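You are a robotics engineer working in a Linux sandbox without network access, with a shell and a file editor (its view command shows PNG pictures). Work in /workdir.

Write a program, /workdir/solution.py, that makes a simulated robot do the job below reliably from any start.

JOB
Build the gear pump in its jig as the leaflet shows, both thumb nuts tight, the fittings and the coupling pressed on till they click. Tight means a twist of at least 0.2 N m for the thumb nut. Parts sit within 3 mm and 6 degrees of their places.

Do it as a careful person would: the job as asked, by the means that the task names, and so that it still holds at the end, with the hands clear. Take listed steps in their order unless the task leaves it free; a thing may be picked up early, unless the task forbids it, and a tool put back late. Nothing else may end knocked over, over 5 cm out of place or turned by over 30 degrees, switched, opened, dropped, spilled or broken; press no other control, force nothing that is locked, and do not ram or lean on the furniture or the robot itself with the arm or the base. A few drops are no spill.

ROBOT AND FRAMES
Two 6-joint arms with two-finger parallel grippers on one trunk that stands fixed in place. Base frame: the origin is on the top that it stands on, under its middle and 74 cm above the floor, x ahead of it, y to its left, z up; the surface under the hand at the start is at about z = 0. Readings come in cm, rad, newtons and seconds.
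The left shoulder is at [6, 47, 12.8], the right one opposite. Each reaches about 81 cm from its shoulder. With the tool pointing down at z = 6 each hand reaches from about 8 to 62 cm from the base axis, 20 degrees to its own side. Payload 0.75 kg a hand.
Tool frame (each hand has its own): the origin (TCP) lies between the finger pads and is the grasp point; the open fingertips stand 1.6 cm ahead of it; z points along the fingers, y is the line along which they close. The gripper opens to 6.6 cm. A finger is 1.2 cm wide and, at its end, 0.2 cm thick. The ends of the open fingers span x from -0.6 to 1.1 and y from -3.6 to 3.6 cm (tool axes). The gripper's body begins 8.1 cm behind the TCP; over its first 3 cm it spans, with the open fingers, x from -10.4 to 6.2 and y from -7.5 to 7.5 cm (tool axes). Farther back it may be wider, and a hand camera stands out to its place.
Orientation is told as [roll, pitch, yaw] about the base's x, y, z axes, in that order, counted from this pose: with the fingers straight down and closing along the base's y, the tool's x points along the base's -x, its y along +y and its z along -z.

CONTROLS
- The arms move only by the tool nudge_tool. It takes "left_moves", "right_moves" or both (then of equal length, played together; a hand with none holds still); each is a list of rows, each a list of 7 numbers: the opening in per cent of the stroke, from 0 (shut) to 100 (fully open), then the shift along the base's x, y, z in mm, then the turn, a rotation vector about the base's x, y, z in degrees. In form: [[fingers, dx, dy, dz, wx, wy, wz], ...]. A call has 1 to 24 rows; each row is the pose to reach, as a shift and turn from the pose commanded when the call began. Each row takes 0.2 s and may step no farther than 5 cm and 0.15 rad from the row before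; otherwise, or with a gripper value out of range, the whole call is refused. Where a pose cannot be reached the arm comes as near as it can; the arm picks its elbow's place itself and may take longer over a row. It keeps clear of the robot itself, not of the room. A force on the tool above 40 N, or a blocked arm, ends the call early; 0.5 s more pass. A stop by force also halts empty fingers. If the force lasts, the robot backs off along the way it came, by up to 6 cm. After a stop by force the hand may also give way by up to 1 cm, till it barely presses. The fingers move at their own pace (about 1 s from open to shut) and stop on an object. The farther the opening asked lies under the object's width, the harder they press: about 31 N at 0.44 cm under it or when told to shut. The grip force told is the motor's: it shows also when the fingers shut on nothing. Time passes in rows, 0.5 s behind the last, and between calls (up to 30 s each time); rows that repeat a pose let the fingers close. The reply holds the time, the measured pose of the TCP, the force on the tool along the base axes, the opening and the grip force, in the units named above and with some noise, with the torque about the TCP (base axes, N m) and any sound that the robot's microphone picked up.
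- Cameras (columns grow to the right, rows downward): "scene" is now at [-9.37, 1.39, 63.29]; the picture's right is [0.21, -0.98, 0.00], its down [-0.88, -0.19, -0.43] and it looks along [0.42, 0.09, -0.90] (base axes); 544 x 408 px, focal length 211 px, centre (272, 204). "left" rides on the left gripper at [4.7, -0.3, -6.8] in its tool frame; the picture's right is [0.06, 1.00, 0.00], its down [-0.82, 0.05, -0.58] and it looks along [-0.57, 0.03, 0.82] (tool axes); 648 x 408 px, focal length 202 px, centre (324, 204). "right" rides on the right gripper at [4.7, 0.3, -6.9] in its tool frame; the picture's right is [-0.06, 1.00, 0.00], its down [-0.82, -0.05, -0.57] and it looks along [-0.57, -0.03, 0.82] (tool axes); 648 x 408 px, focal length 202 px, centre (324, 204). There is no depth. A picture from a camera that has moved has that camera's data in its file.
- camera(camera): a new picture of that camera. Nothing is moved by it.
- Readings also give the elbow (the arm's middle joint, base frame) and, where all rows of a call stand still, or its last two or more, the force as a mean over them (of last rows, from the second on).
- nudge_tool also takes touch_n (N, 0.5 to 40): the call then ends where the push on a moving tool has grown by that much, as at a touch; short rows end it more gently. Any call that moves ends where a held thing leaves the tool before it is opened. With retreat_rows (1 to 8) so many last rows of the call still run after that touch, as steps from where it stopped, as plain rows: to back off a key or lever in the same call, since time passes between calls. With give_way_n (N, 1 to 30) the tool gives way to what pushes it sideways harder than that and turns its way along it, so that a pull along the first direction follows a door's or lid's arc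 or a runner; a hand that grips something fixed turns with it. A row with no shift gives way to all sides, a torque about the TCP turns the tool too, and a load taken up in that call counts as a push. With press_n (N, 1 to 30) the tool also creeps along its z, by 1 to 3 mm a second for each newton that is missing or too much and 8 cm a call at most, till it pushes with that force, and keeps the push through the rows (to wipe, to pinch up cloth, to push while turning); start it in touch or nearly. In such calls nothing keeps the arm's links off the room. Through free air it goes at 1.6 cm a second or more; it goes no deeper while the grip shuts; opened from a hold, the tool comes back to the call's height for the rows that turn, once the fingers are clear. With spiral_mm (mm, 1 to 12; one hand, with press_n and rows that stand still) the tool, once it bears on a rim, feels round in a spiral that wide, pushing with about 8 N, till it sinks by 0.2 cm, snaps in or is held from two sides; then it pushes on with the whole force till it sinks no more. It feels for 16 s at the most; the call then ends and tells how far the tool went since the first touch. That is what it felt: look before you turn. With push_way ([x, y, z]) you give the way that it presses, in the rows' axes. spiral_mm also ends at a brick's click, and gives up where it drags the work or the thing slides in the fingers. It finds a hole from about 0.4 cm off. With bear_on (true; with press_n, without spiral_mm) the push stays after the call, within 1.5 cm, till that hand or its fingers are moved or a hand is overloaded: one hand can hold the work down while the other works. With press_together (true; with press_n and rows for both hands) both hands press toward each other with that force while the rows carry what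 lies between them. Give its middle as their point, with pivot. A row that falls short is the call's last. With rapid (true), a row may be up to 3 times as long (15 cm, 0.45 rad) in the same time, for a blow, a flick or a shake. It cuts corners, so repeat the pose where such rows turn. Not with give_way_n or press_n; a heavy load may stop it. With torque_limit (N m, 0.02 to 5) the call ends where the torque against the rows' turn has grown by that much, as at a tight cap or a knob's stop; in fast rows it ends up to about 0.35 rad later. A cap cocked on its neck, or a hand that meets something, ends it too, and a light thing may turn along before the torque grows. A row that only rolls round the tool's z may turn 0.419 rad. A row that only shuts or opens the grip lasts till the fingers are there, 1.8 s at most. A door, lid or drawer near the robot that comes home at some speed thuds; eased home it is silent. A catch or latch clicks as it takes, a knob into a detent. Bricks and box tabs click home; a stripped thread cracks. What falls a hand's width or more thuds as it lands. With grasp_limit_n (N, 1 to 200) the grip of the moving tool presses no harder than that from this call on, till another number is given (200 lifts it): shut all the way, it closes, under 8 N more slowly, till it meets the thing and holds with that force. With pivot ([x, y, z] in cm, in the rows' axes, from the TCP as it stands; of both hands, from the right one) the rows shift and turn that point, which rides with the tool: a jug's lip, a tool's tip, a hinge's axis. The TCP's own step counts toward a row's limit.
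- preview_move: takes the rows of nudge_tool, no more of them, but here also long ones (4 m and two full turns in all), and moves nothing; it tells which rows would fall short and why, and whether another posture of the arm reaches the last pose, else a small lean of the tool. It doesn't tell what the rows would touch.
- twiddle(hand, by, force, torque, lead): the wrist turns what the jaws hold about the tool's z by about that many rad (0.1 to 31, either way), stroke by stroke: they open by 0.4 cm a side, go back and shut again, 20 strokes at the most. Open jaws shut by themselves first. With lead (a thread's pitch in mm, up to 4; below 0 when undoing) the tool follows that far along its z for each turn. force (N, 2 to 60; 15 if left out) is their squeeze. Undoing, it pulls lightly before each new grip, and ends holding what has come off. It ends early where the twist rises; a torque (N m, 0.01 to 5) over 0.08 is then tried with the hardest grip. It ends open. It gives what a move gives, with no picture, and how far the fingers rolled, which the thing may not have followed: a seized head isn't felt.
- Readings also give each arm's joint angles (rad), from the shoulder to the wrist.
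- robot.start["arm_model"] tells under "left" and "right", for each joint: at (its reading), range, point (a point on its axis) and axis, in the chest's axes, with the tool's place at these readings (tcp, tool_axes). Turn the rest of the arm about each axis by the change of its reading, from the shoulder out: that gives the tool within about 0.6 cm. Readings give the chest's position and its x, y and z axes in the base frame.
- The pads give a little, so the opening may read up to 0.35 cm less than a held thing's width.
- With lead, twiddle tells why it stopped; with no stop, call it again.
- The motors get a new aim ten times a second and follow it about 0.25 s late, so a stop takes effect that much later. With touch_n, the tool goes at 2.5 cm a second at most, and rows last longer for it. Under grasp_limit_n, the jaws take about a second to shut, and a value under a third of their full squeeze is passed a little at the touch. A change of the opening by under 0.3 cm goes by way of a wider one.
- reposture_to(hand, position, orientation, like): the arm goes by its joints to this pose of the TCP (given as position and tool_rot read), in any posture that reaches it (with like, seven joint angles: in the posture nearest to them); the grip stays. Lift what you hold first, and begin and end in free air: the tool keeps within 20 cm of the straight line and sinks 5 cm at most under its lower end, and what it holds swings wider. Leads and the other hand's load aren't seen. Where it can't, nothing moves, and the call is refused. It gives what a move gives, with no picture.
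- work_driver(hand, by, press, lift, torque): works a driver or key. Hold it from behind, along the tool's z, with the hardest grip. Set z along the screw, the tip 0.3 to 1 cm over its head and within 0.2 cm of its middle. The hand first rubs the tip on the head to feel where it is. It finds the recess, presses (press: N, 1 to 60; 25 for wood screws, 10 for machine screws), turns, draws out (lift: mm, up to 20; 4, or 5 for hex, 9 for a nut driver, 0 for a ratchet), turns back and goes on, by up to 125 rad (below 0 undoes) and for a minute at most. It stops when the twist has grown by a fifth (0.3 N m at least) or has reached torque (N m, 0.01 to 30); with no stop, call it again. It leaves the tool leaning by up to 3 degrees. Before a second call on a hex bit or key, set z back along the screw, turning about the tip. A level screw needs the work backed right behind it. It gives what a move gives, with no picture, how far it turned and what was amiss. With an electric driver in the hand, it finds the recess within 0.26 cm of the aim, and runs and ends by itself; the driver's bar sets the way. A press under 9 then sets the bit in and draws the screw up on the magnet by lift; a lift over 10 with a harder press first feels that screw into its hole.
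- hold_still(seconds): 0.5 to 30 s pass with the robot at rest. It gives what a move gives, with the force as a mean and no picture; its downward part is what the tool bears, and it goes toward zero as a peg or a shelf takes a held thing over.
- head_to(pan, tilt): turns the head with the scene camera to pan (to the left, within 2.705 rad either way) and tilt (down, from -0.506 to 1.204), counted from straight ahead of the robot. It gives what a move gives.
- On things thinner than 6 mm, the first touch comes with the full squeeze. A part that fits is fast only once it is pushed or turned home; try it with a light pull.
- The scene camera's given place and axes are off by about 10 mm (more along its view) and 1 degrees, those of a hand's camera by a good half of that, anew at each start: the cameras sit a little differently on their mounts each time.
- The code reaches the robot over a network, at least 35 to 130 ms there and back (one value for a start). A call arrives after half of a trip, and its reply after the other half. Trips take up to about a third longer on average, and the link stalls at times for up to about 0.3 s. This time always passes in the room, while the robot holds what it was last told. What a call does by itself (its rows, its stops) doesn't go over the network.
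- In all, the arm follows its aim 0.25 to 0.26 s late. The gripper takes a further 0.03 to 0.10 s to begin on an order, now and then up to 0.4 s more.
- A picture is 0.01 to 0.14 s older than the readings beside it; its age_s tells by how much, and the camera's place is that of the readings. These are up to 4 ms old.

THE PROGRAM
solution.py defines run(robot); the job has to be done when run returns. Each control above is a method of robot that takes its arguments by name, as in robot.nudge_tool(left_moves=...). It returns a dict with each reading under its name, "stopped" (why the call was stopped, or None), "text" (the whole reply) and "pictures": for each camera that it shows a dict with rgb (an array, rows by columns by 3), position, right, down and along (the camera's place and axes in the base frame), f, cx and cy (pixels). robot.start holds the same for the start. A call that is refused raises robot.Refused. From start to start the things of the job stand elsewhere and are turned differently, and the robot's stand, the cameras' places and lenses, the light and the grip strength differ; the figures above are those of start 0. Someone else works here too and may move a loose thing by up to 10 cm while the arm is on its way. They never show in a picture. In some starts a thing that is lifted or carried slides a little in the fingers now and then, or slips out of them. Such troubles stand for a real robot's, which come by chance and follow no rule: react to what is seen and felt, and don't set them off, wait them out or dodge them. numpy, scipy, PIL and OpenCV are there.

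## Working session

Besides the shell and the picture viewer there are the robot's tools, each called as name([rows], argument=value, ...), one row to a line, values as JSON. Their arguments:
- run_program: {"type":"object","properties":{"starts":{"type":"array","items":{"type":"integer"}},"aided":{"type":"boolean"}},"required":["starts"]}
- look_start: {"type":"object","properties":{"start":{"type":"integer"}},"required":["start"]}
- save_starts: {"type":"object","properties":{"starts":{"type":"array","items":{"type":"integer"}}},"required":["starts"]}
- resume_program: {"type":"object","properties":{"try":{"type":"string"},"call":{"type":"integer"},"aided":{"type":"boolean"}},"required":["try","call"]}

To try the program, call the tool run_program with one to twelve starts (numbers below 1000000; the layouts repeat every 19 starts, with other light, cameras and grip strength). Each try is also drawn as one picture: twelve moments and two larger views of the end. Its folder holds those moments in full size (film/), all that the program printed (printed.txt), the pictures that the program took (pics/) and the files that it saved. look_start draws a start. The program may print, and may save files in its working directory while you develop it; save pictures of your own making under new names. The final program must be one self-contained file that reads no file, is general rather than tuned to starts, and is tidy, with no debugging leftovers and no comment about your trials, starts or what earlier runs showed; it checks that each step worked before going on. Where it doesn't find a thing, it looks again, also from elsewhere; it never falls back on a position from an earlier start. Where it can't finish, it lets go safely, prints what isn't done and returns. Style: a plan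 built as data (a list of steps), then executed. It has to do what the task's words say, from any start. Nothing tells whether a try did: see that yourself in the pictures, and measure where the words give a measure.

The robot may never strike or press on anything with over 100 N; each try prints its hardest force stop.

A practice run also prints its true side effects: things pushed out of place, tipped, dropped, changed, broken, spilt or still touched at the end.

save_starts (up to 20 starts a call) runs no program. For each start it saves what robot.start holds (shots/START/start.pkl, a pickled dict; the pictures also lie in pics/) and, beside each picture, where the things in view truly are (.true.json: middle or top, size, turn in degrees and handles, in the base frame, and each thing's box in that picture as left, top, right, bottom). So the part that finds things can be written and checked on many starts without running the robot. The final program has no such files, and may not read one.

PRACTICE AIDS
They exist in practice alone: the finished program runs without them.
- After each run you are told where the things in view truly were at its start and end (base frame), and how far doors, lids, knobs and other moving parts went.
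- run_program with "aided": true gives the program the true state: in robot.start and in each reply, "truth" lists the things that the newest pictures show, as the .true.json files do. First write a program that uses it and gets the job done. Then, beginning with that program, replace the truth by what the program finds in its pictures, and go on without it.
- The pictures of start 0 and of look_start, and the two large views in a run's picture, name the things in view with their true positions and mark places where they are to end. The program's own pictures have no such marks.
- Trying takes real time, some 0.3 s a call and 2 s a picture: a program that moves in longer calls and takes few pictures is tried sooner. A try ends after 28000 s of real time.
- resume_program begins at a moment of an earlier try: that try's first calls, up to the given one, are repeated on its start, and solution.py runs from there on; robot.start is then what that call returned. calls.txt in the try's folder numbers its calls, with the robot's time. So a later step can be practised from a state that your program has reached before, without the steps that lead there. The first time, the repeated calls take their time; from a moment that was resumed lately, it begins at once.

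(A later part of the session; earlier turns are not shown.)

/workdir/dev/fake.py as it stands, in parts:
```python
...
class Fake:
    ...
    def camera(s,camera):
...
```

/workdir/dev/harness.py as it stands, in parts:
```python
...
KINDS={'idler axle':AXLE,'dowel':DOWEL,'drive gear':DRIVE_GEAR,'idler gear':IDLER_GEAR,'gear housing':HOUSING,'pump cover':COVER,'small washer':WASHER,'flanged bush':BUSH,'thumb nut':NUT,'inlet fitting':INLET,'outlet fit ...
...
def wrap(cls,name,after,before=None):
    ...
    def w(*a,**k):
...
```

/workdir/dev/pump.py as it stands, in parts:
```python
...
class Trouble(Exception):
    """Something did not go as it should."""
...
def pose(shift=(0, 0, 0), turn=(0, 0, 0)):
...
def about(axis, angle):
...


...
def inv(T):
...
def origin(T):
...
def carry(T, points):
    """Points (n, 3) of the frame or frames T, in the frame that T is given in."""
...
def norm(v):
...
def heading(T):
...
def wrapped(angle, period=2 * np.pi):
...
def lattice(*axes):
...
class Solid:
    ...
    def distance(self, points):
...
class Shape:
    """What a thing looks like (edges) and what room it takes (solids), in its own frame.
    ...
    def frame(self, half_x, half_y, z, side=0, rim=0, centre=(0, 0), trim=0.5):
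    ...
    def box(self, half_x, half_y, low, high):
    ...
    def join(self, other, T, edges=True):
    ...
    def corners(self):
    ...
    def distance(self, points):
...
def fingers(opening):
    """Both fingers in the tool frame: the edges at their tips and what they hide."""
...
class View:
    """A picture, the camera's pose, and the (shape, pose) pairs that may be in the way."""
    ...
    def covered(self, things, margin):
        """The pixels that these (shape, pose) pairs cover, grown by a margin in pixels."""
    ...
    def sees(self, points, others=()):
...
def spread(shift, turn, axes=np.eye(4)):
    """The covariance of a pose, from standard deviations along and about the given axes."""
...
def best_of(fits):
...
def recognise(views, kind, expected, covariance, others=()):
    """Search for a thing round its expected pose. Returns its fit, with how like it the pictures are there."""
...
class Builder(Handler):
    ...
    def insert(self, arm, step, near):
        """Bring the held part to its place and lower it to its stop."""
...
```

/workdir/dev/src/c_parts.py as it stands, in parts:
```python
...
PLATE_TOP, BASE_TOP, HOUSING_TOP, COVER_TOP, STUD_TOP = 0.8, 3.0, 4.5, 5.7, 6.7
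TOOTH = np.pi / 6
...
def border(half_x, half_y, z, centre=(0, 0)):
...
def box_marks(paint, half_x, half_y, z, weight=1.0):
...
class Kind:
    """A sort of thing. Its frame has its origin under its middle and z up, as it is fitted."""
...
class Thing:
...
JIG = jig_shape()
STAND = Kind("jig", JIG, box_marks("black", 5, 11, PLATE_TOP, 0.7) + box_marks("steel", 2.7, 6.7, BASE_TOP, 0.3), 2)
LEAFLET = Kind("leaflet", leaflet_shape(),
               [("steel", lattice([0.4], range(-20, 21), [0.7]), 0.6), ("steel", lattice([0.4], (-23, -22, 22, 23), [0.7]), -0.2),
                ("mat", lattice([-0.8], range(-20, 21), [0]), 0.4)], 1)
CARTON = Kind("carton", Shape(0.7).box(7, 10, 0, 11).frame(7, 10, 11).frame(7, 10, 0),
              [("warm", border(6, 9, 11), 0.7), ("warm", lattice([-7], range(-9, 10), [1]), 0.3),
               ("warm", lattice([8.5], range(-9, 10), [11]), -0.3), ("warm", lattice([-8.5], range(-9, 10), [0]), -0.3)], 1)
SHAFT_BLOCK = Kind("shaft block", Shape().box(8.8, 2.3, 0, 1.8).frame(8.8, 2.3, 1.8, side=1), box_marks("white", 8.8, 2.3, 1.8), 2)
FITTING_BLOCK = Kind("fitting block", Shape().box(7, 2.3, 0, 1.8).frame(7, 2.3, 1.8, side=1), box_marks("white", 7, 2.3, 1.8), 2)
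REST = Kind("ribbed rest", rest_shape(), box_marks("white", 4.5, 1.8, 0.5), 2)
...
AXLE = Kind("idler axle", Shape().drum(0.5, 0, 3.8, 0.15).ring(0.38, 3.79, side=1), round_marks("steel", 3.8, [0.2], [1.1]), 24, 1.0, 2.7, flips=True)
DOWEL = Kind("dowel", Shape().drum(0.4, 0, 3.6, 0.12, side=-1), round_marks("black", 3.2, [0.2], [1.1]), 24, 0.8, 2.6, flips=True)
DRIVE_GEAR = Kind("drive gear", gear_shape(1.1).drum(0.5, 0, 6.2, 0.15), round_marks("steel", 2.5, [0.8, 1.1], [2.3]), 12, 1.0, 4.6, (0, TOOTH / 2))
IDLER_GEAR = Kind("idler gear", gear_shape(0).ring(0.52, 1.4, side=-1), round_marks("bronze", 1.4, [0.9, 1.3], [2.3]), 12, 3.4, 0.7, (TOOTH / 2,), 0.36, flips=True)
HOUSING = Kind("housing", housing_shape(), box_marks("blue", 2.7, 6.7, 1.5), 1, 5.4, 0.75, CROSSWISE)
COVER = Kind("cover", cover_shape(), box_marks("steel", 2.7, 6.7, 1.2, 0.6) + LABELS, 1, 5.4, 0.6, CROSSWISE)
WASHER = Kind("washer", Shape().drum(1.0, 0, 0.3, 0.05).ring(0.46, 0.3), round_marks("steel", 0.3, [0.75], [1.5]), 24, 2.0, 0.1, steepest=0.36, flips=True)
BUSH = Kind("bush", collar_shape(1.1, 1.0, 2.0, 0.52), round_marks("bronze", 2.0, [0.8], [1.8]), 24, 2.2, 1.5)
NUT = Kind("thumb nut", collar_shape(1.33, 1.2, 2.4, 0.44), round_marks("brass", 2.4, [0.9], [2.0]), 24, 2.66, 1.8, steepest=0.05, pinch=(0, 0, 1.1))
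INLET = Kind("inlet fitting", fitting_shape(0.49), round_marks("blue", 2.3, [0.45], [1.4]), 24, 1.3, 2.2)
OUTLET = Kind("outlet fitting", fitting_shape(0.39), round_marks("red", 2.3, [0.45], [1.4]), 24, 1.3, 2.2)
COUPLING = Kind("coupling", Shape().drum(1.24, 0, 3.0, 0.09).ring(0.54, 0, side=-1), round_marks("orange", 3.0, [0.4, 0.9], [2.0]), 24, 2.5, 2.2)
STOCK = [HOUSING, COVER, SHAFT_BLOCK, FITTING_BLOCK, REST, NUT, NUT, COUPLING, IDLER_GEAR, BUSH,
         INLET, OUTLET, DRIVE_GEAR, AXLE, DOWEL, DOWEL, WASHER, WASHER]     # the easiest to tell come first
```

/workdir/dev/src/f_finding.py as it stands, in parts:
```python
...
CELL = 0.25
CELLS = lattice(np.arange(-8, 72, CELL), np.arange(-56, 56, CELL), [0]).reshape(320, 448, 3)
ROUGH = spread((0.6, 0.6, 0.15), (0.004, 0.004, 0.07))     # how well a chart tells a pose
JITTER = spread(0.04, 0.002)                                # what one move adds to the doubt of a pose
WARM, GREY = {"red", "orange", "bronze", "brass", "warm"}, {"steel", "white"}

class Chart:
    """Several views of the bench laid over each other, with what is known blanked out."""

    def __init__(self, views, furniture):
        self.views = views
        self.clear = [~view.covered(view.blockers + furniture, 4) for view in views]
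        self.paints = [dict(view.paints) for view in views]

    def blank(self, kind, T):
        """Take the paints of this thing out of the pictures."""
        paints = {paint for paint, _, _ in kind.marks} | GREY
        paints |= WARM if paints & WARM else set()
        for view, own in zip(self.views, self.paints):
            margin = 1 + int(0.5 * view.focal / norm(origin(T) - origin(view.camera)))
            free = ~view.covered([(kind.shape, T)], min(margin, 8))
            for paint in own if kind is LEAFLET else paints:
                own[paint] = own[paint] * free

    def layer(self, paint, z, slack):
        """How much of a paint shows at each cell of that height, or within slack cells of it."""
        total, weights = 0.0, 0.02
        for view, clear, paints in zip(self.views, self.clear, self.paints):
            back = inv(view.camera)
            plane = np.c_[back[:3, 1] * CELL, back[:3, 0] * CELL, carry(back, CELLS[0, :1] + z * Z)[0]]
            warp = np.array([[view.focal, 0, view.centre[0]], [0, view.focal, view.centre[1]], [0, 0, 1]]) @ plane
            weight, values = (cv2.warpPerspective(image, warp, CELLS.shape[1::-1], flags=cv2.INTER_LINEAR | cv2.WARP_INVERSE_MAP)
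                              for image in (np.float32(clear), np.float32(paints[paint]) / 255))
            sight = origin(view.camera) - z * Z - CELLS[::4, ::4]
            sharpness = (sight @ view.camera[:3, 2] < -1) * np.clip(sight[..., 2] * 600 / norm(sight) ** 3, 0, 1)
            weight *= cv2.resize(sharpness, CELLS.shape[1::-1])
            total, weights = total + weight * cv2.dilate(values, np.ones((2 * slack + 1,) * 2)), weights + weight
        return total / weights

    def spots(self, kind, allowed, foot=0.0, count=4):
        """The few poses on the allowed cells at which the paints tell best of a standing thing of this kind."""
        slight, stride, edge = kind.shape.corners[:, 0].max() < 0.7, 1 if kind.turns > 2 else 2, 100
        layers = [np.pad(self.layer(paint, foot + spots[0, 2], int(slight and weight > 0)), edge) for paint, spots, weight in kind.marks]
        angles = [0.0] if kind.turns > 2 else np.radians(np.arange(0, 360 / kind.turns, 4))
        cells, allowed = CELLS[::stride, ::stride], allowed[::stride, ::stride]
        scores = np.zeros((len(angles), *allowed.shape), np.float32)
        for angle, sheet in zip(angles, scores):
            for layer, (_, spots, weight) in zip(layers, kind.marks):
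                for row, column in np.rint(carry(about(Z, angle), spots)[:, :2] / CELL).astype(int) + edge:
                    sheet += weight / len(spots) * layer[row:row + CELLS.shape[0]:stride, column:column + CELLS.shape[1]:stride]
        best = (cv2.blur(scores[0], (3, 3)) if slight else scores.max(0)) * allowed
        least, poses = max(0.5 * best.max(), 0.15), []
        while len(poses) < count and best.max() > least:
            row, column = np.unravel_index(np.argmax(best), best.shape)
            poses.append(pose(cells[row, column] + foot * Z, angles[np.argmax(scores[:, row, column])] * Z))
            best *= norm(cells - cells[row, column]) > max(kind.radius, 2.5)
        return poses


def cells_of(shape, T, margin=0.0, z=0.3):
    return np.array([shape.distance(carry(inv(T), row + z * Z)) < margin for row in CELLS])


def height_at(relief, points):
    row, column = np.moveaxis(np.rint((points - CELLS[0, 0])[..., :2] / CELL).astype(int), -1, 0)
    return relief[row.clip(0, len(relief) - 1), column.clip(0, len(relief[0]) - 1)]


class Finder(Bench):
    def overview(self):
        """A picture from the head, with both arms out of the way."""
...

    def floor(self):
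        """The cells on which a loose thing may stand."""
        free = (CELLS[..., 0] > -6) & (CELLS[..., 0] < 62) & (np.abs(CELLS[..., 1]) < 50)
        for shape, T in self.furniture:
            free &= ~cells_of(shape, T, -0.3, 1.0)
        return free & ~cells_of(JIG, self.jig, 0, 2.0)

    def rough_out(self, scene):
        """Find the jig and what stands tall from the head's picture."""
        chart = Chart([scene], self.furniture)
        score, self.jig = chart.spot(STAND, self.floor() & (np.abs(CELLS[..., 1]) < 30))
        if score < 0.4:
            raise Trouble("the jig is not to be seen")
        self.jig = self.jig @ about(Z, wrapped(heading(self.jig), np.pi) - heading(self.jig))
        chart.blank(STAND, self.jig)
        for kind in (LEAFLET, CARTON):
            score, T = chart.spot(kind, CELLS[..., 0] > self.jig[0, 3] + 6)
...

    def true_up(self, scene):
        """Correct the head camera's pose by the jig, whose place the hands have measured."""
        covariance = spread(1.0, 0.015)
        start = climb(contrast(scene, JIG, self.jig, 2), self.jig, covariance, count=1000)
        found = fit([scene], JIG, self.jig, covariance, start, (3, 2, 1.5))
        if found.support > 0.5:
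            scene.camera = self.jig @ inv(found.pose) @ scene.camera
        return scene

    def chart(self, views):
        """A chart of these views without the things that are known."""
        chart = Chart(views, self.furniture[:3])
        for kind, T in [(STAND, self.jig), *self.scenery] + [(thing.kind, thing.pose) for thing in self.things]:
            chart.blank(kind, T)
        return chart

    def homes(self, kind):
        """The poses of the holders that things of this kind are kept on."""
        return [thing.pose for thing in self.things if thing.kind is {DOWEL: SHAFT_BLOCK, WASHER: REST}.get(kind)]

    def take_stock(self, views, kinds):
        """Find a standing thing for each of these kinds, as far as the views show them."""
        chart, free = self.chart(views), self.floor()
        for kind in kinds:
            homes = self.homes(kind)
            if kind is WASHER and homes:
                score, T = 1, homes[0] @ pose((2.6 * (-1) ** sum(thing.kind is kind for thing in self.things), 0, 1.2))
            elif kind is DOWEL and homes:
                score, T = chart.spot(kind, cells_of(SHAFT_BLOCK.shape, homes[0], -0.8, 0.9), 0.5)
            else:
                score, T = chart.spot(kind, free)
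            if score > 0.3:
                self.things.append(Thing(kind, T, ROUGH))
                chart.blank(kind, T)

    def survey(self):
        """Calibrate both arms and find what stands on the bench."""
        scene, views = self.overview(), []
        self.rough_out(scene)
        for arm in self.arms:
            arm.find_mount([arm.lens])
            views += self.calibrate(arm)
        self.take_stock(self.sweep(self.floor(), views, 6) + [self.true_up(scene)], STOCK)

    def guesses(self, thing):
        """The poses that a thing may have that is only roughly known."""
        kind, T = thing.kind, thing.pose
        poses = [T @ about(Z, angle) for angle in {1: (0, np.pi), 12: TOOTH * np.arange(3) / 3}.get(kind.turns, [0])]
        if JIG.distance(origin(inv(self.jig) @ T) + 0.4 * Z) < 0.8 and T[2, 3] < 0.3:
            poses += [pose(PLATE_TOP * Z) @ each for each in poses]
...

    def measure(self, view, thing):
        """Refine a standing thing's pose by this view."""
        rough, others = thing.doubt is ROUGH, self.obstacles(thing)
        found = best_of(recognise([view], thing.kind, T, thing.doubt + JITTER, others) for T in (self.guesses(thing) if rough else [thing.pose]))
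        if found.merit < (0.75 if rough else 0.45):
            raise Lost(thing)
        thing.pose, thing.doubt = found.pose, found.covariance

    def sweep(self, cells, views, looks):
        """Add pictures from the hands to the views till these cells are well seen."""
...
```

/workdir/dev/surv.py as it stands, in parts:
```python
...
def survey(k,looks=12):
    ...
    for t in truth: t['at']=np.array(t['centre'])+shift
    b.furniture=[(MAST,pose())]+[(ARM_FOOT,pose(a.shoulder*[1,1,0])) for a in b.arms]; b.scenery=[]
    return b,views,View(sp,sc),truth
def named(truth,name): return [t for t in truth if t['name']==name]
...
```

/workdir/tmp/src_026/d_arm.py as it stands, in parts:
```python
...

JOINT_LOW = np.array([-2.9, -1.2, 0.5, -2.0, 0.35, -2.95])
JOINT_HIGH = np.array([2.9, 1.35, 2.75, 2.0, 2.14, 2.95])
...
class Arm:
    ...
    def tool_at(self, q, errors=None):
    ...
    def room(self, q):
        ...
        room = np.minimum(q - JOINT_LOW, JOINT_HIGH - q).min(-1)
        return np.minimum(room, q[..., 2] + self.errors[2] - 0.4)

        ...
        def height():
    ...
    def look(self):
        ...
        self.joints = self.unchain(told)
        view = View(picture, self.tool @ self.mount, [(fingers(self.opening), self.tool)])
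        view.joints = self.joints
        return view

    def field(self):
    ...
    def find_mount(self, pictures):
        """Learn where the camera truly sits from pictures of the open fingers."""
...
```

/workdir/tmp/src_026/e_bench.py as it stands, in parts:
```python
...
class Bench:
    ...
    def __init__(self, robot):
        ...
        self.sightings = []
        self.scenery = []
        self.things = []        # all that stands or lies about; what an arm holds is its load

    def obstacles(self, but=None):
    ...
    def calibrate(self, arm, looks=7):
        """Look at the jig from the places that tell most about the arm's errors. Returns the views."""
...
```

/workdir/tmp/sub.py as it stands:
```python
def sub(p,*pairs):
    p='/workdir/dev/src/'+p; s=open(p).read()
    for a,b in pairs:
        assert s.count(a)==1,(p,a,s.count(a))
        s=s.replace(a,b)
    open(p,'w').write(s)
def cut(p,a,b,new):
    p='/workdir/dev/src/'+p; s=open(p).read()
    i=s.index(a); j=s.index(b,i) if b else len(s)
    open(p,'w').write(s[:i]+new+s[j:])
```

View /workdir/tmp/b.png

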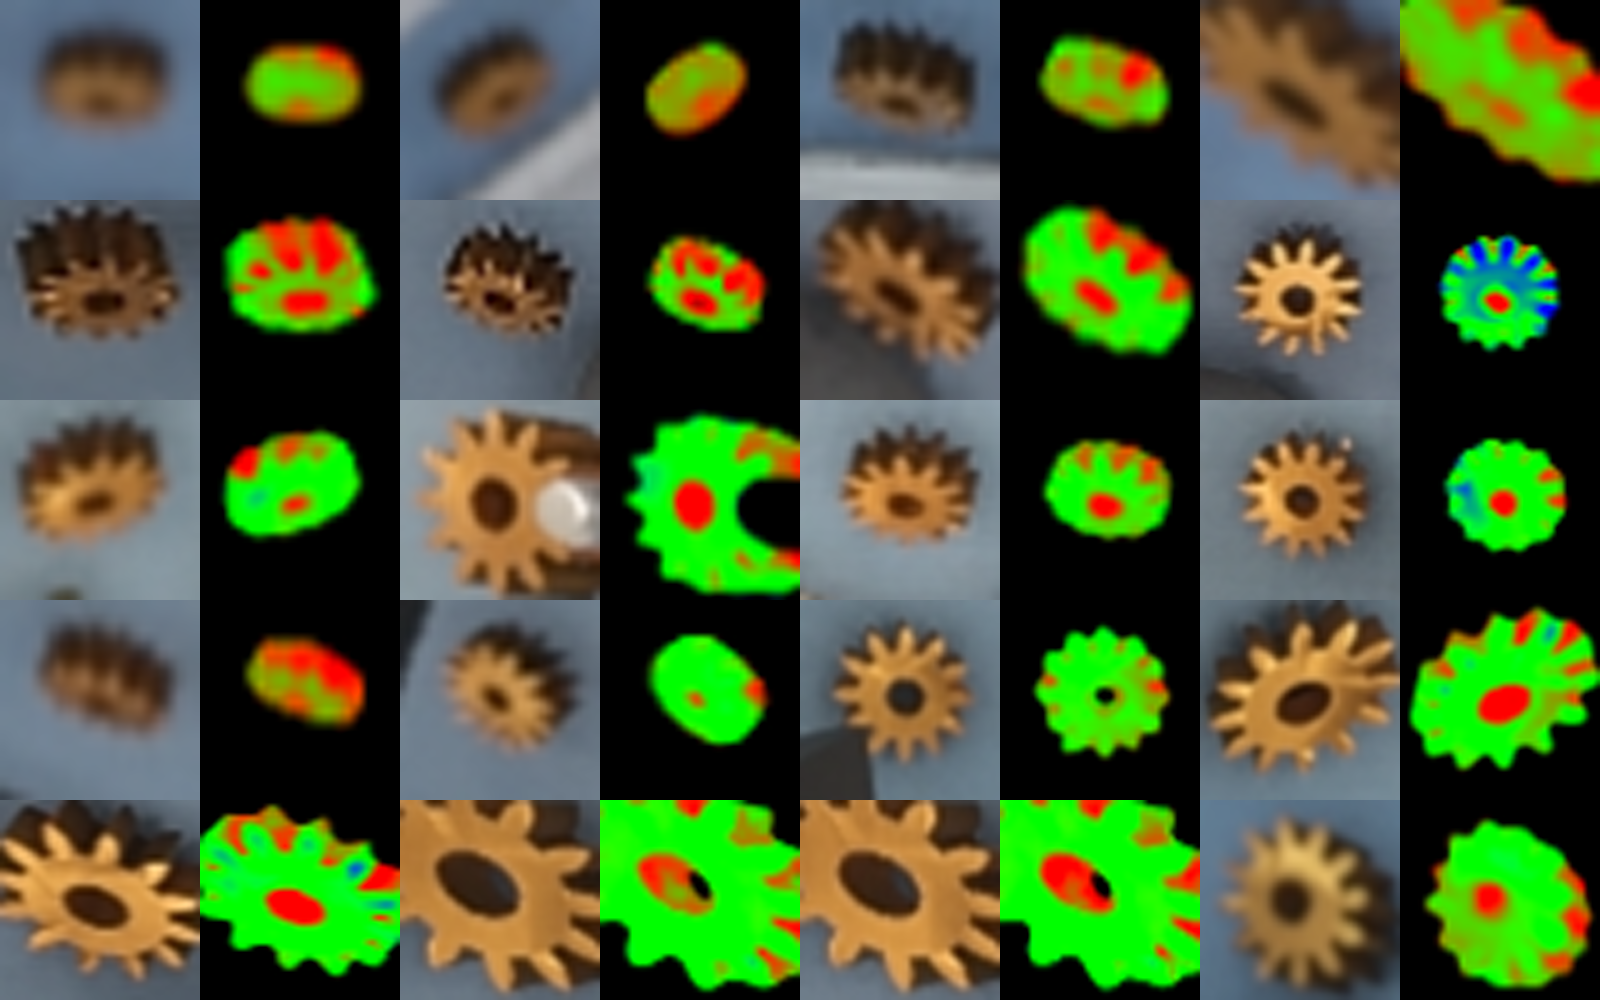

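```bash
cd /workdir; PYTHONPATH=tmp python - <<'E'
from sub import *
sub('c_parts.py',('''CARTON = Kind("carton", Shape(0.7).box(7, 10, 0, 11).frame(7, 10, 11).frame(7, 10, 0),
              [("warm", border(6, 9, 11), 0.7), ("warm", lattice([-7], range(-9, 10), [1]), 0.3),
               ("warm", lattice([8.5], range(-9, 10), [11]), -0.3), ("warm", lattice([-8.5], range(-9, 10), [0]), -0.3)], 1)
''','''CARTON = Kind("carton", Shape(0.7).box(7, 10, 0, 11).frame(7, 10, 11).frame(7, 10, 0),
              box_marks("warm", 7, 10, 11, 0.6) + box_marks("warm", 7, 10, 0.5, 0.4), 2)
'''),
('''STOCK = [HOUSING, COVER, SHAFT_BLOCK, FITTING_BLOCK, REST, NUT, NUT, COUPLING, IDLER_GEAR, BUSH,
         INLET, OUTLET, DRIVE_GEAR, AXLE, DOWEL, DOWEL, WASHER, WASHER]     # the easiest to tell come first''',
'''STOCK = [LEAFLET, CARTON, HOUSING, SHAFT_BLOCK, FITTING_BLOCK, COVER, REST, NUT, NUT, COUPLING, BUSH, IDLER_GEAR,
         INLET, OUTLET, DOWEL, DOWEL, WASHER, WASHER, DRIVE_GEAR, AXLE]     # the easiest to tell come first
HOLDERS = {DOWEL: (SHAFT_BLOCK, lattice((-6.6, -2.6, 2.6, 6.6), [0], [0.5])), WASHER: (REST, lattice((-2.6, 2.6), [0], [1.2]))}'''))
cut('f_finding.py','class Chart:','    def spots(','''class Chart:
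    """Several views of the bench laid over each other, with what is known blanked out."""

    def __init__(self, views, furniture):
        self.views = views
        self.clear = [dict.fromkeys(view.paints, ~view.covered(view.blockers + furniture, 4)) for view in views]

    def blank(self, kind, T):
        """Where this thing shows, the pictures tell nothing more of its paints."""
        paints = {paint for paint, _, _ in kind.marks} | GREY
        paints |= WARM if paints & WARM else set()
        for view, clear in zip(self.views, self.clear):
            margin = 1 + int(0.5 * view.focal / norm(origin(T) - origin(view.camera)))
            free = ~view.covered([(kind.shape, T)], min(margin, 8))
            for paint in clear if kind is LEAFLET else paints:
                clear[paint] = clear[paint] & free

    def layer(self, paint, z, slack):
        """How much of a paint shows at each cell of that height, or within slack cells of it."""
        total, weights = 0.0, 0.04
        for view, clear in zip(self.views, self.clear):
            back = inv(view.camera)
            plane = np.c_[back[:3, 1] * CELL, back[:3, 0] * CELL, carry(back, CELLS[0, :1] + z * Z)[0]]
            warp = np.array([[view.focal, 0, view.centre[0]], [0, view.focal, view.centre[1]], [0, 0, 1]]) @ plane
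            weight, values = (cv2.warpPerspective(np.float32(image), warp, CELLS.shape[1::-1], flags=cv2.INTER_LINEAR | cv2.WARP_INVERSE_MAP)
                              for image in (clear[paint], view.paints[paint] * clear[paint]))
            sight = origin(view.camera) - z * Z - CELLS[::4, ::4]
            sharpness = (sight @ view.camera[:3, 2] < -1) * np.clip(sight[..., 2] * 600 / norm(sight) ** 3, 0, 1)
            weight *= cv2.resize(sharpness, CELLS.shape[1::-1])
            total, weights = total + weight * cv2.dilate(values, np.ones((2 * slack + 1,) * 2)), weights + weight
        return total / weights / 255

''')
sub('f_finding.py',('def spots(self, kind, allowed, foot=0.0, count=4):','def spots(self, kind, allowed, count=4):'),
('self.layer(paint, foot + spots[0, 2], int','self.layer(paint, spots[0, 2], int'),('pose(cells[row, column] + foot * Z, angles','pose(cells[row, column], angles'))
cut('f_finding.py','def cells_of(','def height_at(','''def cells_of(shape, T, margin, z):
    """The cells that lie within margin of a shape at that height."""
    cells = norm(CELLS - origin(T) * [1, 1, 0]) < norm(shape.corners).max() + 1
    cells[cells] = shape.distance(carry(inv(T), CELLS[cells] + z * Z)) < margin
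    return cells


def best_views(views, kind, T, others):
    """The few views that show a thing at this pose largest and most whole."""
    points = carry(T, kind.shape.corners[::1 + len(kind.shape.corners) // 24])
    return sorted(views, key=lambda view: view.sees(points, others).mean() ** 2 / norm(origin(T) - origin(view.camera)))[-4:]


''')
cut('f_finding.py','    def floor(self):','    def true_up(','''    def floor(self):
        """The cells on which a loose thing may stand."""
        free = (CELLS[..., 0] > -6) & (CELLS[..., 0] < 62) & (np.abs(CELLS[..., 1]) < 50)
        for shape, T in self.furniture + [(thing.kind.shape, thing.pose) for thing in self.things if thing.kind.height > 10]:
            free &= ~cells_of(shape, T, -0.3, 1.0)
        return free & ~cells_of(JIG, self.jig, 0, 2.0)

    def rough_out(self, scene):
        """Find the jig and the leaflet in the head's picture."""
        poses = Chart([scene], self.furniture).spots(STAND, self.floor() & (np.abs(CELLS[..., 1]) < 30), 1)
        if not poses:
            raise Trouble("the jig is not to be seen")
        self.jig = poses[0] @ about(Z, wrapped(heading(poses[0]), np.pi) - heading(poses[0]))
        self.take_stock([scene], [LEAFLET])

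''')
cut('f_finding.py','    def chart(self, views):','    def measure(','''    def chart(self, views):
        """A chart of these views without the things that are known."""
        chart = Chart(views, self.furniture)
        for kind, T in [(STAND, self.jig)] + [(thing.kind, thing.pose) for thing in self.things]:
            chart.blank(kind, T)
        return chart

    def homes(self, kind):
        """The empty places on the holders that things of this kind are kept on."""
        holder, places = HOLDERS.get(kind, (None, []))
        poses = [thing.pose @ pose(place) for thing in self.things if thing.kind is holder for place in places]
        return [T for T in poses if all(norm(origin(T) - origin(thing.pose)) > 1 for thing in self.things)]

    def guesses(self, kind, T):
        """The poses that a standing thing may have that is roughly at T."""
        poses = [T @ about(Z, angle) for angle in {1: (0, np.pi), 2: (0, np.pi / 2), 12: TOOTH * np.arange(3) / 3}.get(kind.turns, [0])]
        if JIG.distance(origin(inv(self.jig) @ T) + 0.4 * Z) < 0.8 and T[2, 3] < 0.3:
            poses += [pose(PLATE_TOP * Z) @ each for each in poses]
        return poses

    def take_stock(self, views, kinds):
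        """Find a standing thing for each of these kinds, as far as the views show them."""
        chart = self.chart(views)
        for kind in kinds:
            tall, others, fits = kind.height > 10, self.obstacles(), []
            doubt = spread((1.5, 1.5, 0.05), (0.004, 0.004, 0.07)) if tall else ROUGH
            for T in self.homes(kind) or chart.spots(kind, CELLS[..., 0] > self.jig[0, 3] if tall else self.floor()):
                chosen = best_views(views, kind, T, others)
                fits.append(best_of(recognise(chosen, kind, guess, doubt, others) for guess in self.guesses(kind, T)))
                if fits[-1].merit > 1.2 and kind is not FITTING_BLOCK:
                    break
            if fits and best_of(fits).merit > LIKELY * (0.6 if kind.turns == 12 else 1):
                self.things.append(Thing(kind, best_of(fits).pose, ROUGH))
                chart.blank(kind, self.things[-1].pose)

    def survey(self):
        """Calibrate both arms and find what stands on the bench."""
        scene, views = self.overview(), []
        self.rough_out(scene)
        for arm in self.arms:
            arm.find_mount([arm.lens])
            views += [(arm, view) for view in self.calibrate(arm)]
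        views = self.sweep(self.floor(), [arm.place(view) for arm, view in views], 12)
        self.things = []
        self.take_stock(views + [self.true_up(scene)], STOCK)

''')
sub('f_finding.py',('self.guesses(thing) if rough','self.guesses(thing.kind, thing.pose) if rough'),
('JITTER = spread(0.04, 0.002) ','LIKELY = 0.7                                                # the merit from which a thing counts as found\nJITTER = spread(0.04, 0.002) '))
sub('d_arm.py',('''        view = View(picture, self.tool @ self.mount, [(fingers(self.opening), self.tool)])
        view.joints = self.joints
        return view
''','''        view = View(picture, pose(), [(fingers(self.opening), pose())])
        view.joints = self.joints
        return self.place(view)

    def place(self, view):
        """Give one of this arm's views its pose, by what is now known of the arm's errors."""
        tool = self.tool_at(view.joints)
        view.camera, view.blockers = tool @ self.mount, [(shape, tool) for shape, _ in view.blockers]
        return view
'''),('[-2.9, -1.2, 0.5, -2.0','[-2.9, -1.2, 0.28, -2.0'),('self.errors[2] - 0.4)','self.errors[2] - 0.2)'))
sub('e_bench.py',('        self.scenery = []\n',''))
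E
python dev/build.py; sed -i 's/; b.scenery=\[\]//' dev/surv.py
cat > tmp/u4.py <<'E'
import sys; sys.path.insert(0,'/workdir/dev')
from surv import *
INV={id(k):n for n,k in KINDS.items()}; INV[id(LEAFLET)]='pump leaflet'; INV[id(CARTON)]='pump carton'
log=[]
wrap(pump,'recognise',lambda r,views,kind,*a: log.append((kind,r)))
for k in map(int,sys.argv[1:]):
    t0=time.time(); log.clear()
    b,views,scene,truth=survey(k); b.things=[]; views=views+[b.true_up(scene)]
    def err(kind,T):
        c=carry(T,(kind.middle+9.65*X*(kind is LEAFLET))[None])[0]; ts=named(truth,INV[id(kind)])
        return min([norm(c-t['at']) for t in ts],default=-1)
    b.take_stock(views,STOCK); out=[]
    for kind in dict.fromkeys(STOCK):
        own=[t for t in b.things if t.kind is kind]; ms=[(r.merit,err(kind,r.pose)) for kk,r in log if kk is kind]
        true=max([m for m,e in ms if e<1.2],default=0); false=max([m for m,e in ms if e>=1.2],default=0)
        bad=len(own)!=STOCK.count(kind) or any(err(kind,t.pose)>0.7+0.6*(kind.height>10) for t in own)
        if bad or true-false<0.35: out.append(f'{"BAD " if bad else ""}{kind.name} n{len(own)} {true:.2f}/{false:.2f} {[round(float(err(kind,t.pose)),1) for t in own]}')
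    print(k,'%.0fs'%(time.time()-t0),' | '.join(out),flush=True)
E
(python tmp/u4.py 0 1 2 3 4 5 6 7 8 9 > tmp/o1.txt &  python tmp/u4.py 10 11 12 13 14 15 16 17 18 > tmp/o2.txt; wait); cat tmp/o1.txt tmp/o2.txt
```

```text
0 34s carton n1 1.21/0.90 [0.9] | BAD idler axle n0 0.00/0.69 []
1 29s 
2 31s carton n1 1.04/0.79 [0.9]
3 34s leaflet n1 1.03/0.82 [0.5] | carton n1 1.12/0.78 [0.5]
4 31s 
5 38s carton n1 1.15/0.81 [0.3]
6 37s carton n1 0.00/1.05 [1.3]
7 35s 
8 38s 
9 39s 
10 30s 
11 29s 
12 33s BAD carton n1 0.00/0.94 [1.3]
13 30s 
14 31s 
15 36s 
16 34s 
17 37s carton n1 0.92/0.72 [0.6]
18 40s 
```

```bash
cd /workdir; PYTHONPATH=tmp python - <<'E'
from sub import *
sub('f_finding.py',('''                if fits[-1].merit > 1.2 and kind is not FITTING_BLOCK:
                    break
''',''))
E
awk '/== .* 0 idler axle/,/== .* 1 dowel/' runs/026_start10/dbg.txt | cut -c1-170 | head -150
```

```text
== c51 0 idler axle t 107 cpu 23 03:50
  hold idler axle [16.5 5.0 0.0] -> [26.7 -7.7 1.8] right 0.0 leans 0 0 yaws -105 -120
  #18 c53 measure idler axle [2.7 0.7 -0.9 0.0 0.0 0.1] n78 merit 1.30 err [-0.6 -0.8 -0.9] tilt 0/0
  hold idler axle [16.8 5.1 -0.1] -> [26.7 -7.7 1.8] right 0.0 leans 0 0 yaws -105 -120
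  #19 c56 measure idler axle [0.2 0.2 -1.3 0.0 -0.0 0.1] n78 merit 1.07 err [-0.4 -0.7 -2.2] tilt 0/0
  c58 settle [0.2 -0.1 -7.6 -0.0 -0.1 0.2]
  c59 lower [-0.5 -1.4 -1.2 -0.7 0.3 0.2] z 2.36 F [-2.2 -10.0 0.7] w 2.82
  c60 shut -> 0.86 32.5N
  #20 c64 measure_held idler axle [0.2 0.3 0.1 0.5 -0.1 0.0] n39 merit 0.35 err [-0.4 0.3 -1.7] tilt 1/1
  #21 c64 measure_held idler axle [-2.7 -7.4 5.2 -18.2 7.8 4.2] n49 merit 0.49 err [-0.9 -1.2 2.2] tilt 20/1
  #22 c64 fit jig [-0.5 -0.4 -0.6 0.1 0.1 0.0] sup 0.99 n184
  c66 lower [-0.4 -8.2 13.5 -0.1 -0.5 -0.7] z 4.79 F [0.1 0.2 3.5] w 0.86
  #23 c67 measure_held idler axle [0.1 0.2 0.1 -0.1 0.3 -0.2] n50 merit 0.05 err [-0.7 -2.2 1.9] tilt 0/19
  #24 c67 measure_held idler axle [-3.0 -6.2 14.7 -14.3 7.9 3.6] n68 merit 0.84 err [-1.5 -3.9 15.7] tilt 16/19
  #25 c67 fit jig [0.0 -0.1 -0.4 0.0 -0.0 -0.1] sup 0.98 n162
  c69 settle [-0.2 0.3 -39.2 -0.1 -0.0 0.5]
  c76 lower [2.7 2.8 18.6 0.1 -0.3 -0.8] z 4.37 F [-0.7 -2.2 4.0] w 0.86
  #26 c79 measure_held idler axle [-0.0 -0.3 -0.0 -0.2 -0.5 0.4] n69 merit 0.27 err [-3.0 -7.8 14.5] tilt 2/34
  #27 c79 measure_held idler axle [1.2 2.6 -4.4 12.7 -6.5 1.1] n69 merit 1.00 err [-3.7 -9.2 9.7] tilt 13/34
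  #28 c79 fit jig [0.3 -0.0 -0.4 0.1 -0.1 -0.2] sup 0.88 n160
  c81 lower [8.2 -9.0 7.2 -0.7 -1.9 -2.3] z 4.17 F [-1.1 -1.7 3.3] w 0.86
  #29 c82 measure_held idler axle [0.1 -0.0 0.1 -0.0 -0.1 0.0] n69 merit 0.32 err [-4.0 -7.0 11.6] tilt 2/22
  #30 c82 measure_held idler axle [-0.9 -1.8 9.8 -4.7 1.7 1.5] n71 merit 0.91 err [-4.5 -7.2 21.2] tilt 6/22
  #31 c82 fit jig [0.0 -0.1 -0.6 0.0 -0.2 -0.1] sup 0.99 n139
  c85 settle [1.4 0.6 -34.7 2.2 -1.2 -0.3]
  c89 lower [2.8 2.1 26.0 -1.4 0.5 -0.2] z 5.09 F [-0.7 0.3 4.0] w 0.86
  #32 c92 measure_held idler axle [-0.1 -0.0 -1.7 -1.0 0.1 0.4] n71 merit 0.84 err [-3.5 -8.5 19.2] tilt 1/27
  #33 c92 measure_held idler axle [1.7 3.0 1.6 18.3 -9.7 0.9] n70 merit 0.48 err [-4.9 -11.6 21.2] tilt 21/27
  #34 c92 fit jig [0.0 0.1 -0.4 0.0 0.0 -0.1] sup 0.97 n157
  c94 lower [-0.9 -1.8 -2.4 -1.2 -1.3 0.1] z 3.22 F [0.9 2.6 9.0] w 0.87
  #35 c95 measure_held idler axle [0.2 0.2 0.4 -0.2 -0.1 0.1] n70 merit 0.89 err [-5.8 -10.9 12.4] tilt 2/75
  #36 c95 measure_held idler axle [0.9 1.6 6.3 15.0 -7.5 -0.3] n73 merit 1.10 err [-7.5 -14.4 17.6] tilt 16/75
  #37 c95 fit jig [-0.0 0.1 -0.4 0.1 -0.1 -0.1] sup 0.87 n114
  c98 settle [0.8 0.0 -24.1 1.0 0.6 0.3]
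  c104 lower [1.4 2.0 12.2 -1.5 -0.5 -0.1] z 3.73 F [-3.7 -6.0 5.3] w 0.86
  #38 c107 measure_held idler axle [-0.1 -0.2 0.0 0.2 -0.1 -0.0] n73 merit 0.20 err [-5.5 -11.8 17.4] tilt 1/80
  #39 c107 measure_held idler axle [-0.6 -0.8 13.3 6.3 -1.3 -0.2] n78 merit 0.91 err [-6.3 -14.4 30.5] tilt 7/80
  #40 c107 fit jig [-0.3 -0.3 -0.7 0.1 0.1 -0.1] sup 0.96 n137
  c111 lower [0.2 -0.0 15.8 -0.4 -0.1 0.0] z 5.01 F [-3.6 -9.3 2.2] w 0.86
  #41 c112 measure_held idler axle [-0.3 -0.5 -0.3 0.4 -0.3 -0.1] n78 merit 0.22 err [-5.8 -10.9 30.8] tilt 0/79
  #42 c112 measure_held idler axle [-1.1 -2.5 8.5 4.0 -3.7 -2.3] n78 merit 1.04 err [-7.7 -14.0 39.6] tilt 5/79
  #43 c112 fit jig [0.0 -0.0 -0.4 0.1 0.1 -0.2] sup 0.92 n123
  c115 settle [0.1 0.6 -41.4 0.9 1.2 0.1]
  c118 lower [1.4 1.6 33.5 -1.0 -1.2 0.1] z 5.85 F [-2.7 -5.5 5.8] w 0.86
  #44 c121 measure_held idler axle [0.0 0.0 2.0 -0.1 0.1 -0.1] n78 merit 1.02 err [-6.4 -12.2 41.4] tilt 1/81
  #45 c121 measure_held idler axle [-0.2 -0.4 2.5 0.5 -0.2 -0.1] n78 merit 1.04 err [-6.8 -12.9 42.0] tilt 2/81
  #46 c121 fit jig [-0.3 -0.0 -0.5 0.2 0.3 -0.1] sup 0.94 n123
  c123 lower [2.0 3.9 25.9 1.8 -0.2 -0.2] z 6.03 F [-1.1 -0.7 27.7] w 0.86
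  #47 c124 measure_held idler axle [-0.1 -0.3 0.2 0.4 -0.2 -0.0] n78 merit 1.04 err [-5.8 -13.5 41.6] tilt 2/81
  #48 c124 measure_held idler axle [0.3 0.8 0.9 3.6 -1.5 -0.2] n78 merit 1.07 err [-5.8 -13.4 42.3] tilt 6/81
  #49 c124 fit jig [-0.3 -0.0 -0.6 0.2 0.5 -0.1] sup 0.95 n125
  c127 settle [-0.3 -0.7 -43.4 -1.1 -0.4 0.0]
  c130 lower [0.3 0.8 36.0 1.0 0.5 -0.3] z 6.08 F [3.0 5.6 19.9] w 0.86
TROUBLE c131 the idler axle does not go in
== c131 recover t 208 cpu 31 03:53
  #50 c134 measure_held idler axle [-0.0 -0.1 0.7 0.1 -0.1 -0.0] n78 merit 0.37 err [-3.7 -12.4 42.1] tilt 0/79
  #51 c134 measure_held idler axle [-1.1 -3.7 6.1 -4.5 1.3 1.1] n78 merit 0.42 err [-4.4 -14.5 47.4] tilt 5/79
  c138 settle [1.3 -2.0 -31.1 -0.2 -0.1 -0.3]
  c140 lower [-1.2 2.0 37.1 0.1 0.3 -0.0] z 3.11 F [-5.9 -1.2 18.8] w 0.86
  hold idler axle [16.0 2.0 0.0] -> [26.7 -7.7 1.8] right 0.0 leans 0 0 yaws -120 -135
  #52 c144 measure idler axle [6.1 -3.4 -0.1 0.4 0.4 0.0] n78 merit 0.78 err [-9.1 -12.1 13.9] tilt 1/90
  hold idler axle [16.6 1.7 -0.0] -> [26.7 -7.7 1.8] right 0.0 leans 1 0 yaws -120 -135
  #53 c147 measure idler axle [-0.2 0.3 0.0 0.3 0.2 -0.0] n78 merit 0.64 err [-9.2 -11.9 13.9] tilt 1/90
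  c149 settle [0.5 -0.3 -8.9 -0.0 -0.3 0.0]
  c150 lower [-0.5 -0.4 0.4 -0.5 0.4 -0.1] z 2.73 F [-0.5 0.4 2.8] w 2.75
  c151 shut -> 0.03 25.8N
TROUBLE c153 the idler axle was missed by the fingers
== c153 recover t 236 cpu 33 03:54
  #56 c162 INSPECT idler axle at [16.6 1.7 1.9] -> [16.8 1.2 0.4] merit 1.18 sup 0.49 n218 err [-1.0 1.6 -1.1] tilt 90/90 cpu 46
  hold idler axle [16.8 1.2 0.4] -> [12.0 8.0 0.0] left 9.4 leans 38 52 yaws -115 -15
  #57 c165 measure idler axle [0.0 0.1 -0.2 -0.3 0.2 0.1] n78 merit 1.29 err [-1.0 1.7 -1.4] tilt 90/90
  hold idler axle [16.8 1.2 0.4] -> [12.0 8.0 0.0] left 9.5 leans 38 52 yaws -115 -15
  #58 c168 measure idler axle [0.5 -0.7 -0.1 -0.1 0.0 0.0] n78 merit 1.30 err [-0.6 1.0 -1.5] tilt 90/90
  c171 settle [-0.0 0.5 -4.7 -0.0 0.1 -0.2]
  c172 lower [-1.2 0.7 0.3 0.2 -0.1 -0.2] z 0.71 F [0.9 0.9 6.0] w 2.81
  c173 shut -> 0.85 33.0N
  #59 c177 measure_held idler axle [0.5 -0.1 0.3 0.4 0.9 0.1] n56 merit 1.08 err [-1.6 0.9 0.1] tilt 1/180
  #60 c177 measure_held idler axle [0.7 -0.2 0.4 1.1 3.6 0.0] n56 merit 1.23 err [-0.5 0.7 0.1] tilt 3/180
  c178 settle [0.9 -1.4 -9.8 -0.1 -0.2 0.3]
  c183 lower [-0.6 0.1 6.3 0.0 -0.1 0.1] z 0.03 F [3.1 -1.2 8.9] w 0.84
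  hold idler axle [12.0 8.0 0.0] -> [26.7 -7.7 1.8] right 0.5 leans 7 7 yaws -45 -75
  #61 c188 measure idler axle [1.2 -2.2 -0.5 0.3 0.3 0.0] n78 merit 1.33 err [0.0 0.3 -0.5] tilt 0/180
  hold idler axle [12.1 7.8 -0.1] -> [26.7 -7.7 1.8] right 0.5 leans 8 7 yaws -45 -75
  #62 c191 measure idler axle [0.1 -0.1 -1.5 0.1 0.2 -0.0] n78 merit 1.05 err [0.2 0.1 -2.1] tilt 1/180
  c192 settle [-0.1 0.7 -7.8 0.2 -0.1 -0.1]
  c193 lower [0.2 -0.7 0.2 -0.7 0.2 0.0] z 2.51 F [-0.7 -9.8 1.2] w 2.8
  c194 shut -> 0.87 32.4N
  #63 c198 measure_held idler axle [-0.2 0.7 0.1 -0.4 -0.0 -0.0] n46 merit 0.72 err [-0.9 0.2 -1.1] tilt 0/179
  #64 c198 measure_held idler axle [-0.8 3.0 13.0 -0.9 -0.6 0.1] n51 merit 0.91 err [-1.7 2.7 11.8] tilt 1/179
  #65 c198 fit jig [-0.6 -0.8 -0.7 0.1 -0.4 -0.0] sup 0.97 n168
  c202 lower [-0.0 3.9 6.8 1.3 0.1 0.3] z 4.10 F [3.4 7.0 8.9] w 0.88
  #66 c203 measure_held idler axle [0.2 -0.6 0.8 0.8 0.2 0.0] n51 merit 0.59 err [-1.3 2.5 12.7] tilt 2/174
  #67 c203 measure_held idler axle [-0.2 1.6 8.4 9.6 1.9 -1.4] n61 merit 0.97 err [-1.1 1.8 19.9] tilt 11/174
  #68 c203 fit jig [-0.5 -0.6 -0.8 0.2 -0.3 0.0] sup 0.93 n156
  c206 settle [-0.2 -0.7 -32.3 0.7 0.9 -0.4]
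  c210 lower [0.8 1.0 24.0 -1.1 -0.8 -0.6] z 4.87 F [-2.0 -3.6 1.8] w 0.88
  #69 c213 measure_held idler axle [0.1 -0.4 0.9 0.7 0.2 -0.1] n60 merit 0.68 err [-2.0 4.7 18.3] tilt 2/157
  #70 c213 measure_held idler axle [0.6 -1.9 5.1 0.2 -0.2 -0.2] n66 merit 0.78 err [-1.6 3.4 22.5] tilt 2/157
  #71 c213 fit jig [-0.3 -1.0 -0.9 0.2 -0.4 -0.0] sup 0.91 n149
  c215 lower [1.5 4.3 13.9 2.6 -0.2 0.2] z 4.80 F [3.1 9.1 16.0] w 0.84
  #72 c216 measure_held idler axle [0.0 -0.1 0.6 0.4 0.2 -0.1] n59 merit 0.67 err [-2.0 5.1 18.3] tilt 3/154
  #73 c216 measure_held idler axle [1.1 -3.6 8.6 -3.5 -1.6 0.6] n75 merit 0.93 err [-1.5 2.9 26.4] tilt 2/154
  #74 c216 fit jig [-0.2 -0.6 -0.8 0.2 -0.4 -0.0] sup 0.90 n144
  c219 settle [-2.1 0.0 -39.2 -0.6 -0.3 -0.2]
  c223 lower [-2.5 -0.5 30.3 0.8 1.7 0.0] z 5.49 F [5.6 7.2 13.4] w 0.84
  #75 c226 measure_held idler axle [0.1 -0.3 -0.7 0.9 0.3 0.0] n75 merit 0.89 err [-0.9 2.6 23.8] tilt 2/138
  #76 c226 measure_held idler axle [-1.5 3.7 -0.0 8.2 3.2 0.5] n71 merit 0.91 err [-1.4 4.2 24.2] tilt 10/138
  #77 c226 fit jig [-0.3 -0.8 -1.1 0.2 -0.5 -0.0] sup 0.91 n145
  c228 lower [-2.3 4.8 16.0 1.6 -1.2 0.3] z 4.98 F [-4.9 -3.5 14.2] w 0.84
  #78 c229 measure_held idler axle [-0.1 0.4 0.8 -0.5 -0.3 0.0] n75 merit 0.99 err [-2.3 3.4 23.6] tilt 2/134
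  #79 c229 measure_held idler axle [-1.7 4.9 2.9 10.1 3.3 -0.6] n74 merit 1.00 err [-2.7 4.5 25.3] tilt 12/134
  #80 c229 fit jig [-0.4 -1.1 -0.8 0.1 -0.4 -0.0] sup 0.91 n144
  c232 settle [-1.9 1.9 -31.3 -0.6 0.6 -0.1]
  c237 lower [0.6 -1.8 12.6 0.6 1.2 -0.3] z 3.73 F [0.7 1.6 13.5] w 0.87
  #81 c240 measure_held idler axle [0.1 -0.1 0.1 0.0 -0.0 0.0] n76 merit 0.71 err [-2.5 5.7 18.8] tilt 0/100
  #82 c240 measure_held idler axle [-1.3 3.4 7.5 10.5 3.9 -1.2] n78 merit 1.03 err [-2.6 5.7 25.9] tilt 11/100
  #83 c240 fit jig [-0.4 -0.8 -0.7 0.1 -0.4 -0.0] sup 0.94 n122
  c243 lower [2.0 1.3 9.8 -0.1 -1.1 -0.1] z 4.41 F [-5.0 -13.3 0.7] w 0.87
  #84 c244 measure_held idler axle [-0.1 0.2 0.2 1.0 0.3 -0.1] n78 merit 0.85 err [-4.6 10.1 23.6] tilt 2/88
  #85 c244 measure_held idler axle [-0.1 -0.3 9.6 1.2 0.2 -0.4] n78 merit 0.99 err [-4.7 9.5 33.0] tilt 2/88
  #86 c244 fit jig [-0.5 -1.2 -0.8 0.2 -0.3 -0.0] sup 0.92 n126
  c245 settle [0.1 0.1 -37.0 0.2 0.5 0.2]
  c248 lower [1.0 1.5 29.3 -0.4 -0.3 0.2] z 5.40 F [-5.9 -12.1 0.1] w 0.87
  #87 c251 measure_held idler axle [-0.1 0.4 0.7 0.7 0.1 -0.1] n78 merit 1.04 err [-3.4 9.7 33.4] tilt 2/88
  #88 c251 measure_held idler axle [-0.1 0.0 1.2 0.5 0.3 -0.0] n78 merit 1.06 err [-3.3 9.3 33.9] tilt 1/88
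  #89 c251 fit jig [-0.3 -0.9 -1.0 0.1 -0.1 -0.0] sup 0.91 n120
  c253 lower [0.5 2.3 20.3 1.1 -0.6 0.2] z 5.43 F [-4.0 -6.3 24.2] w 0.87
  #90 c254 measure_held idler axle [-0.0 0.0 0.2 0.3 0.1 0.0] n78 merit 1.05 err [-4.2 9.7 34.6] tilt 2/88
  #91 c254 measure_held idler axle [-0.0 0.1 0.3 0.7 0.2 -0.0] n78 merit 1.05 err [-4.2 9.7 34.7] tilt 2/88
  #92 c254 fit jig [-0.2 -0.7 -1.1 0.1 0.0 -0.0] sup 0.91 n122
  c257 settle [-0.4 -2.0 -37.6 -2.0 0.7 -0.2]
  c260 lower [0.4 2.0 30.1 2.2 -0.9 0.2] z 5.45 F [2.4 10.3 25.7] w 0.87
TROUBLE c261 the idler axle does not go in
== c261 recover t 407 cpu 61 03:58
  #93 c264 measure_held idler axle [0.1 0.0 0.3 0.1 -0.1 -0.0] n78 merit 0.35 err [10.7 3.8 33.2] tilt 0/86
  #94 c264 measure_held idler axle [2.7 0.9 3.4 2.7 -7.3 0.1] n78 merit 0.34 err [10.9 3.8 36.2] tilt 8/86
  c267 settle [0.6 -1.8 -24.7 -0.6 -0.3 0.0]
  c269 lower [-0.6 1.8 30.7 0.5 -0.1 -0.7] z 2.47 F [1.6 16.9 18.2] w 0.87
  hold idler axle [16.0 2.0 0.0] -> [26.7 -7.7 1.8] right 0.2 leans 0 0 yaws -165 180
  #95 c273 measure idler axle [4.3 0.1 -0.1 -0.1 0.0 -0.0] n78 merit 0.87 err [10.9 4.7 13.9] tilt 0/90
  hold idler axle [16.4 2.0 -0.0] -> [26.7 -7.7 1.8] right 0.2 leans 0 0 yaws -165 180
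  #96 c276 measure idler axle [0.3 -1.0 0.0 -0.8 -0.2 -0.0] n78 merit 0.06 err [11.2 3.9 13.9] tilt 1/90
TROUBLE c276 the idler axle is not where it was
== c276 recover t 427 cpu 63 03:58
  #99 c284 INSPECT idler axle at [16.4 2.0 1.9] -> [13.5 1.0 0.6] merit 1.24 sup 0.49 n221 err [-0.2 0.8 -0.8] tilt 95/90 cpu 73
  hold idler axle [17.1 2.2 0.3] -> [12.0 8.0 0.0] left 13.8 leans 36 52 yaws -175 165
  #100 c287 measure idler axle [-0.0 0.9 0.2 -0.1 0.1 -0.3] n78 merit 1.13 err [-0.3 1.8 -0.6] tilt 85/90
  hold idler axle [17.1 2.3 0.3] -> [12.0 8.0 0.0] left 13.7 leans 36 52 yaws -175 165
  #101 c290 measure idler axle [0.2 0.1 0.0 0.0 -0.0 -0.0] n78 merit 0.89 err [-0.1 1.8 -0.6] tilt 85/90
  c293 settle [0.2 -0.1 -2.8 0.1 -0.0 0.1]
```

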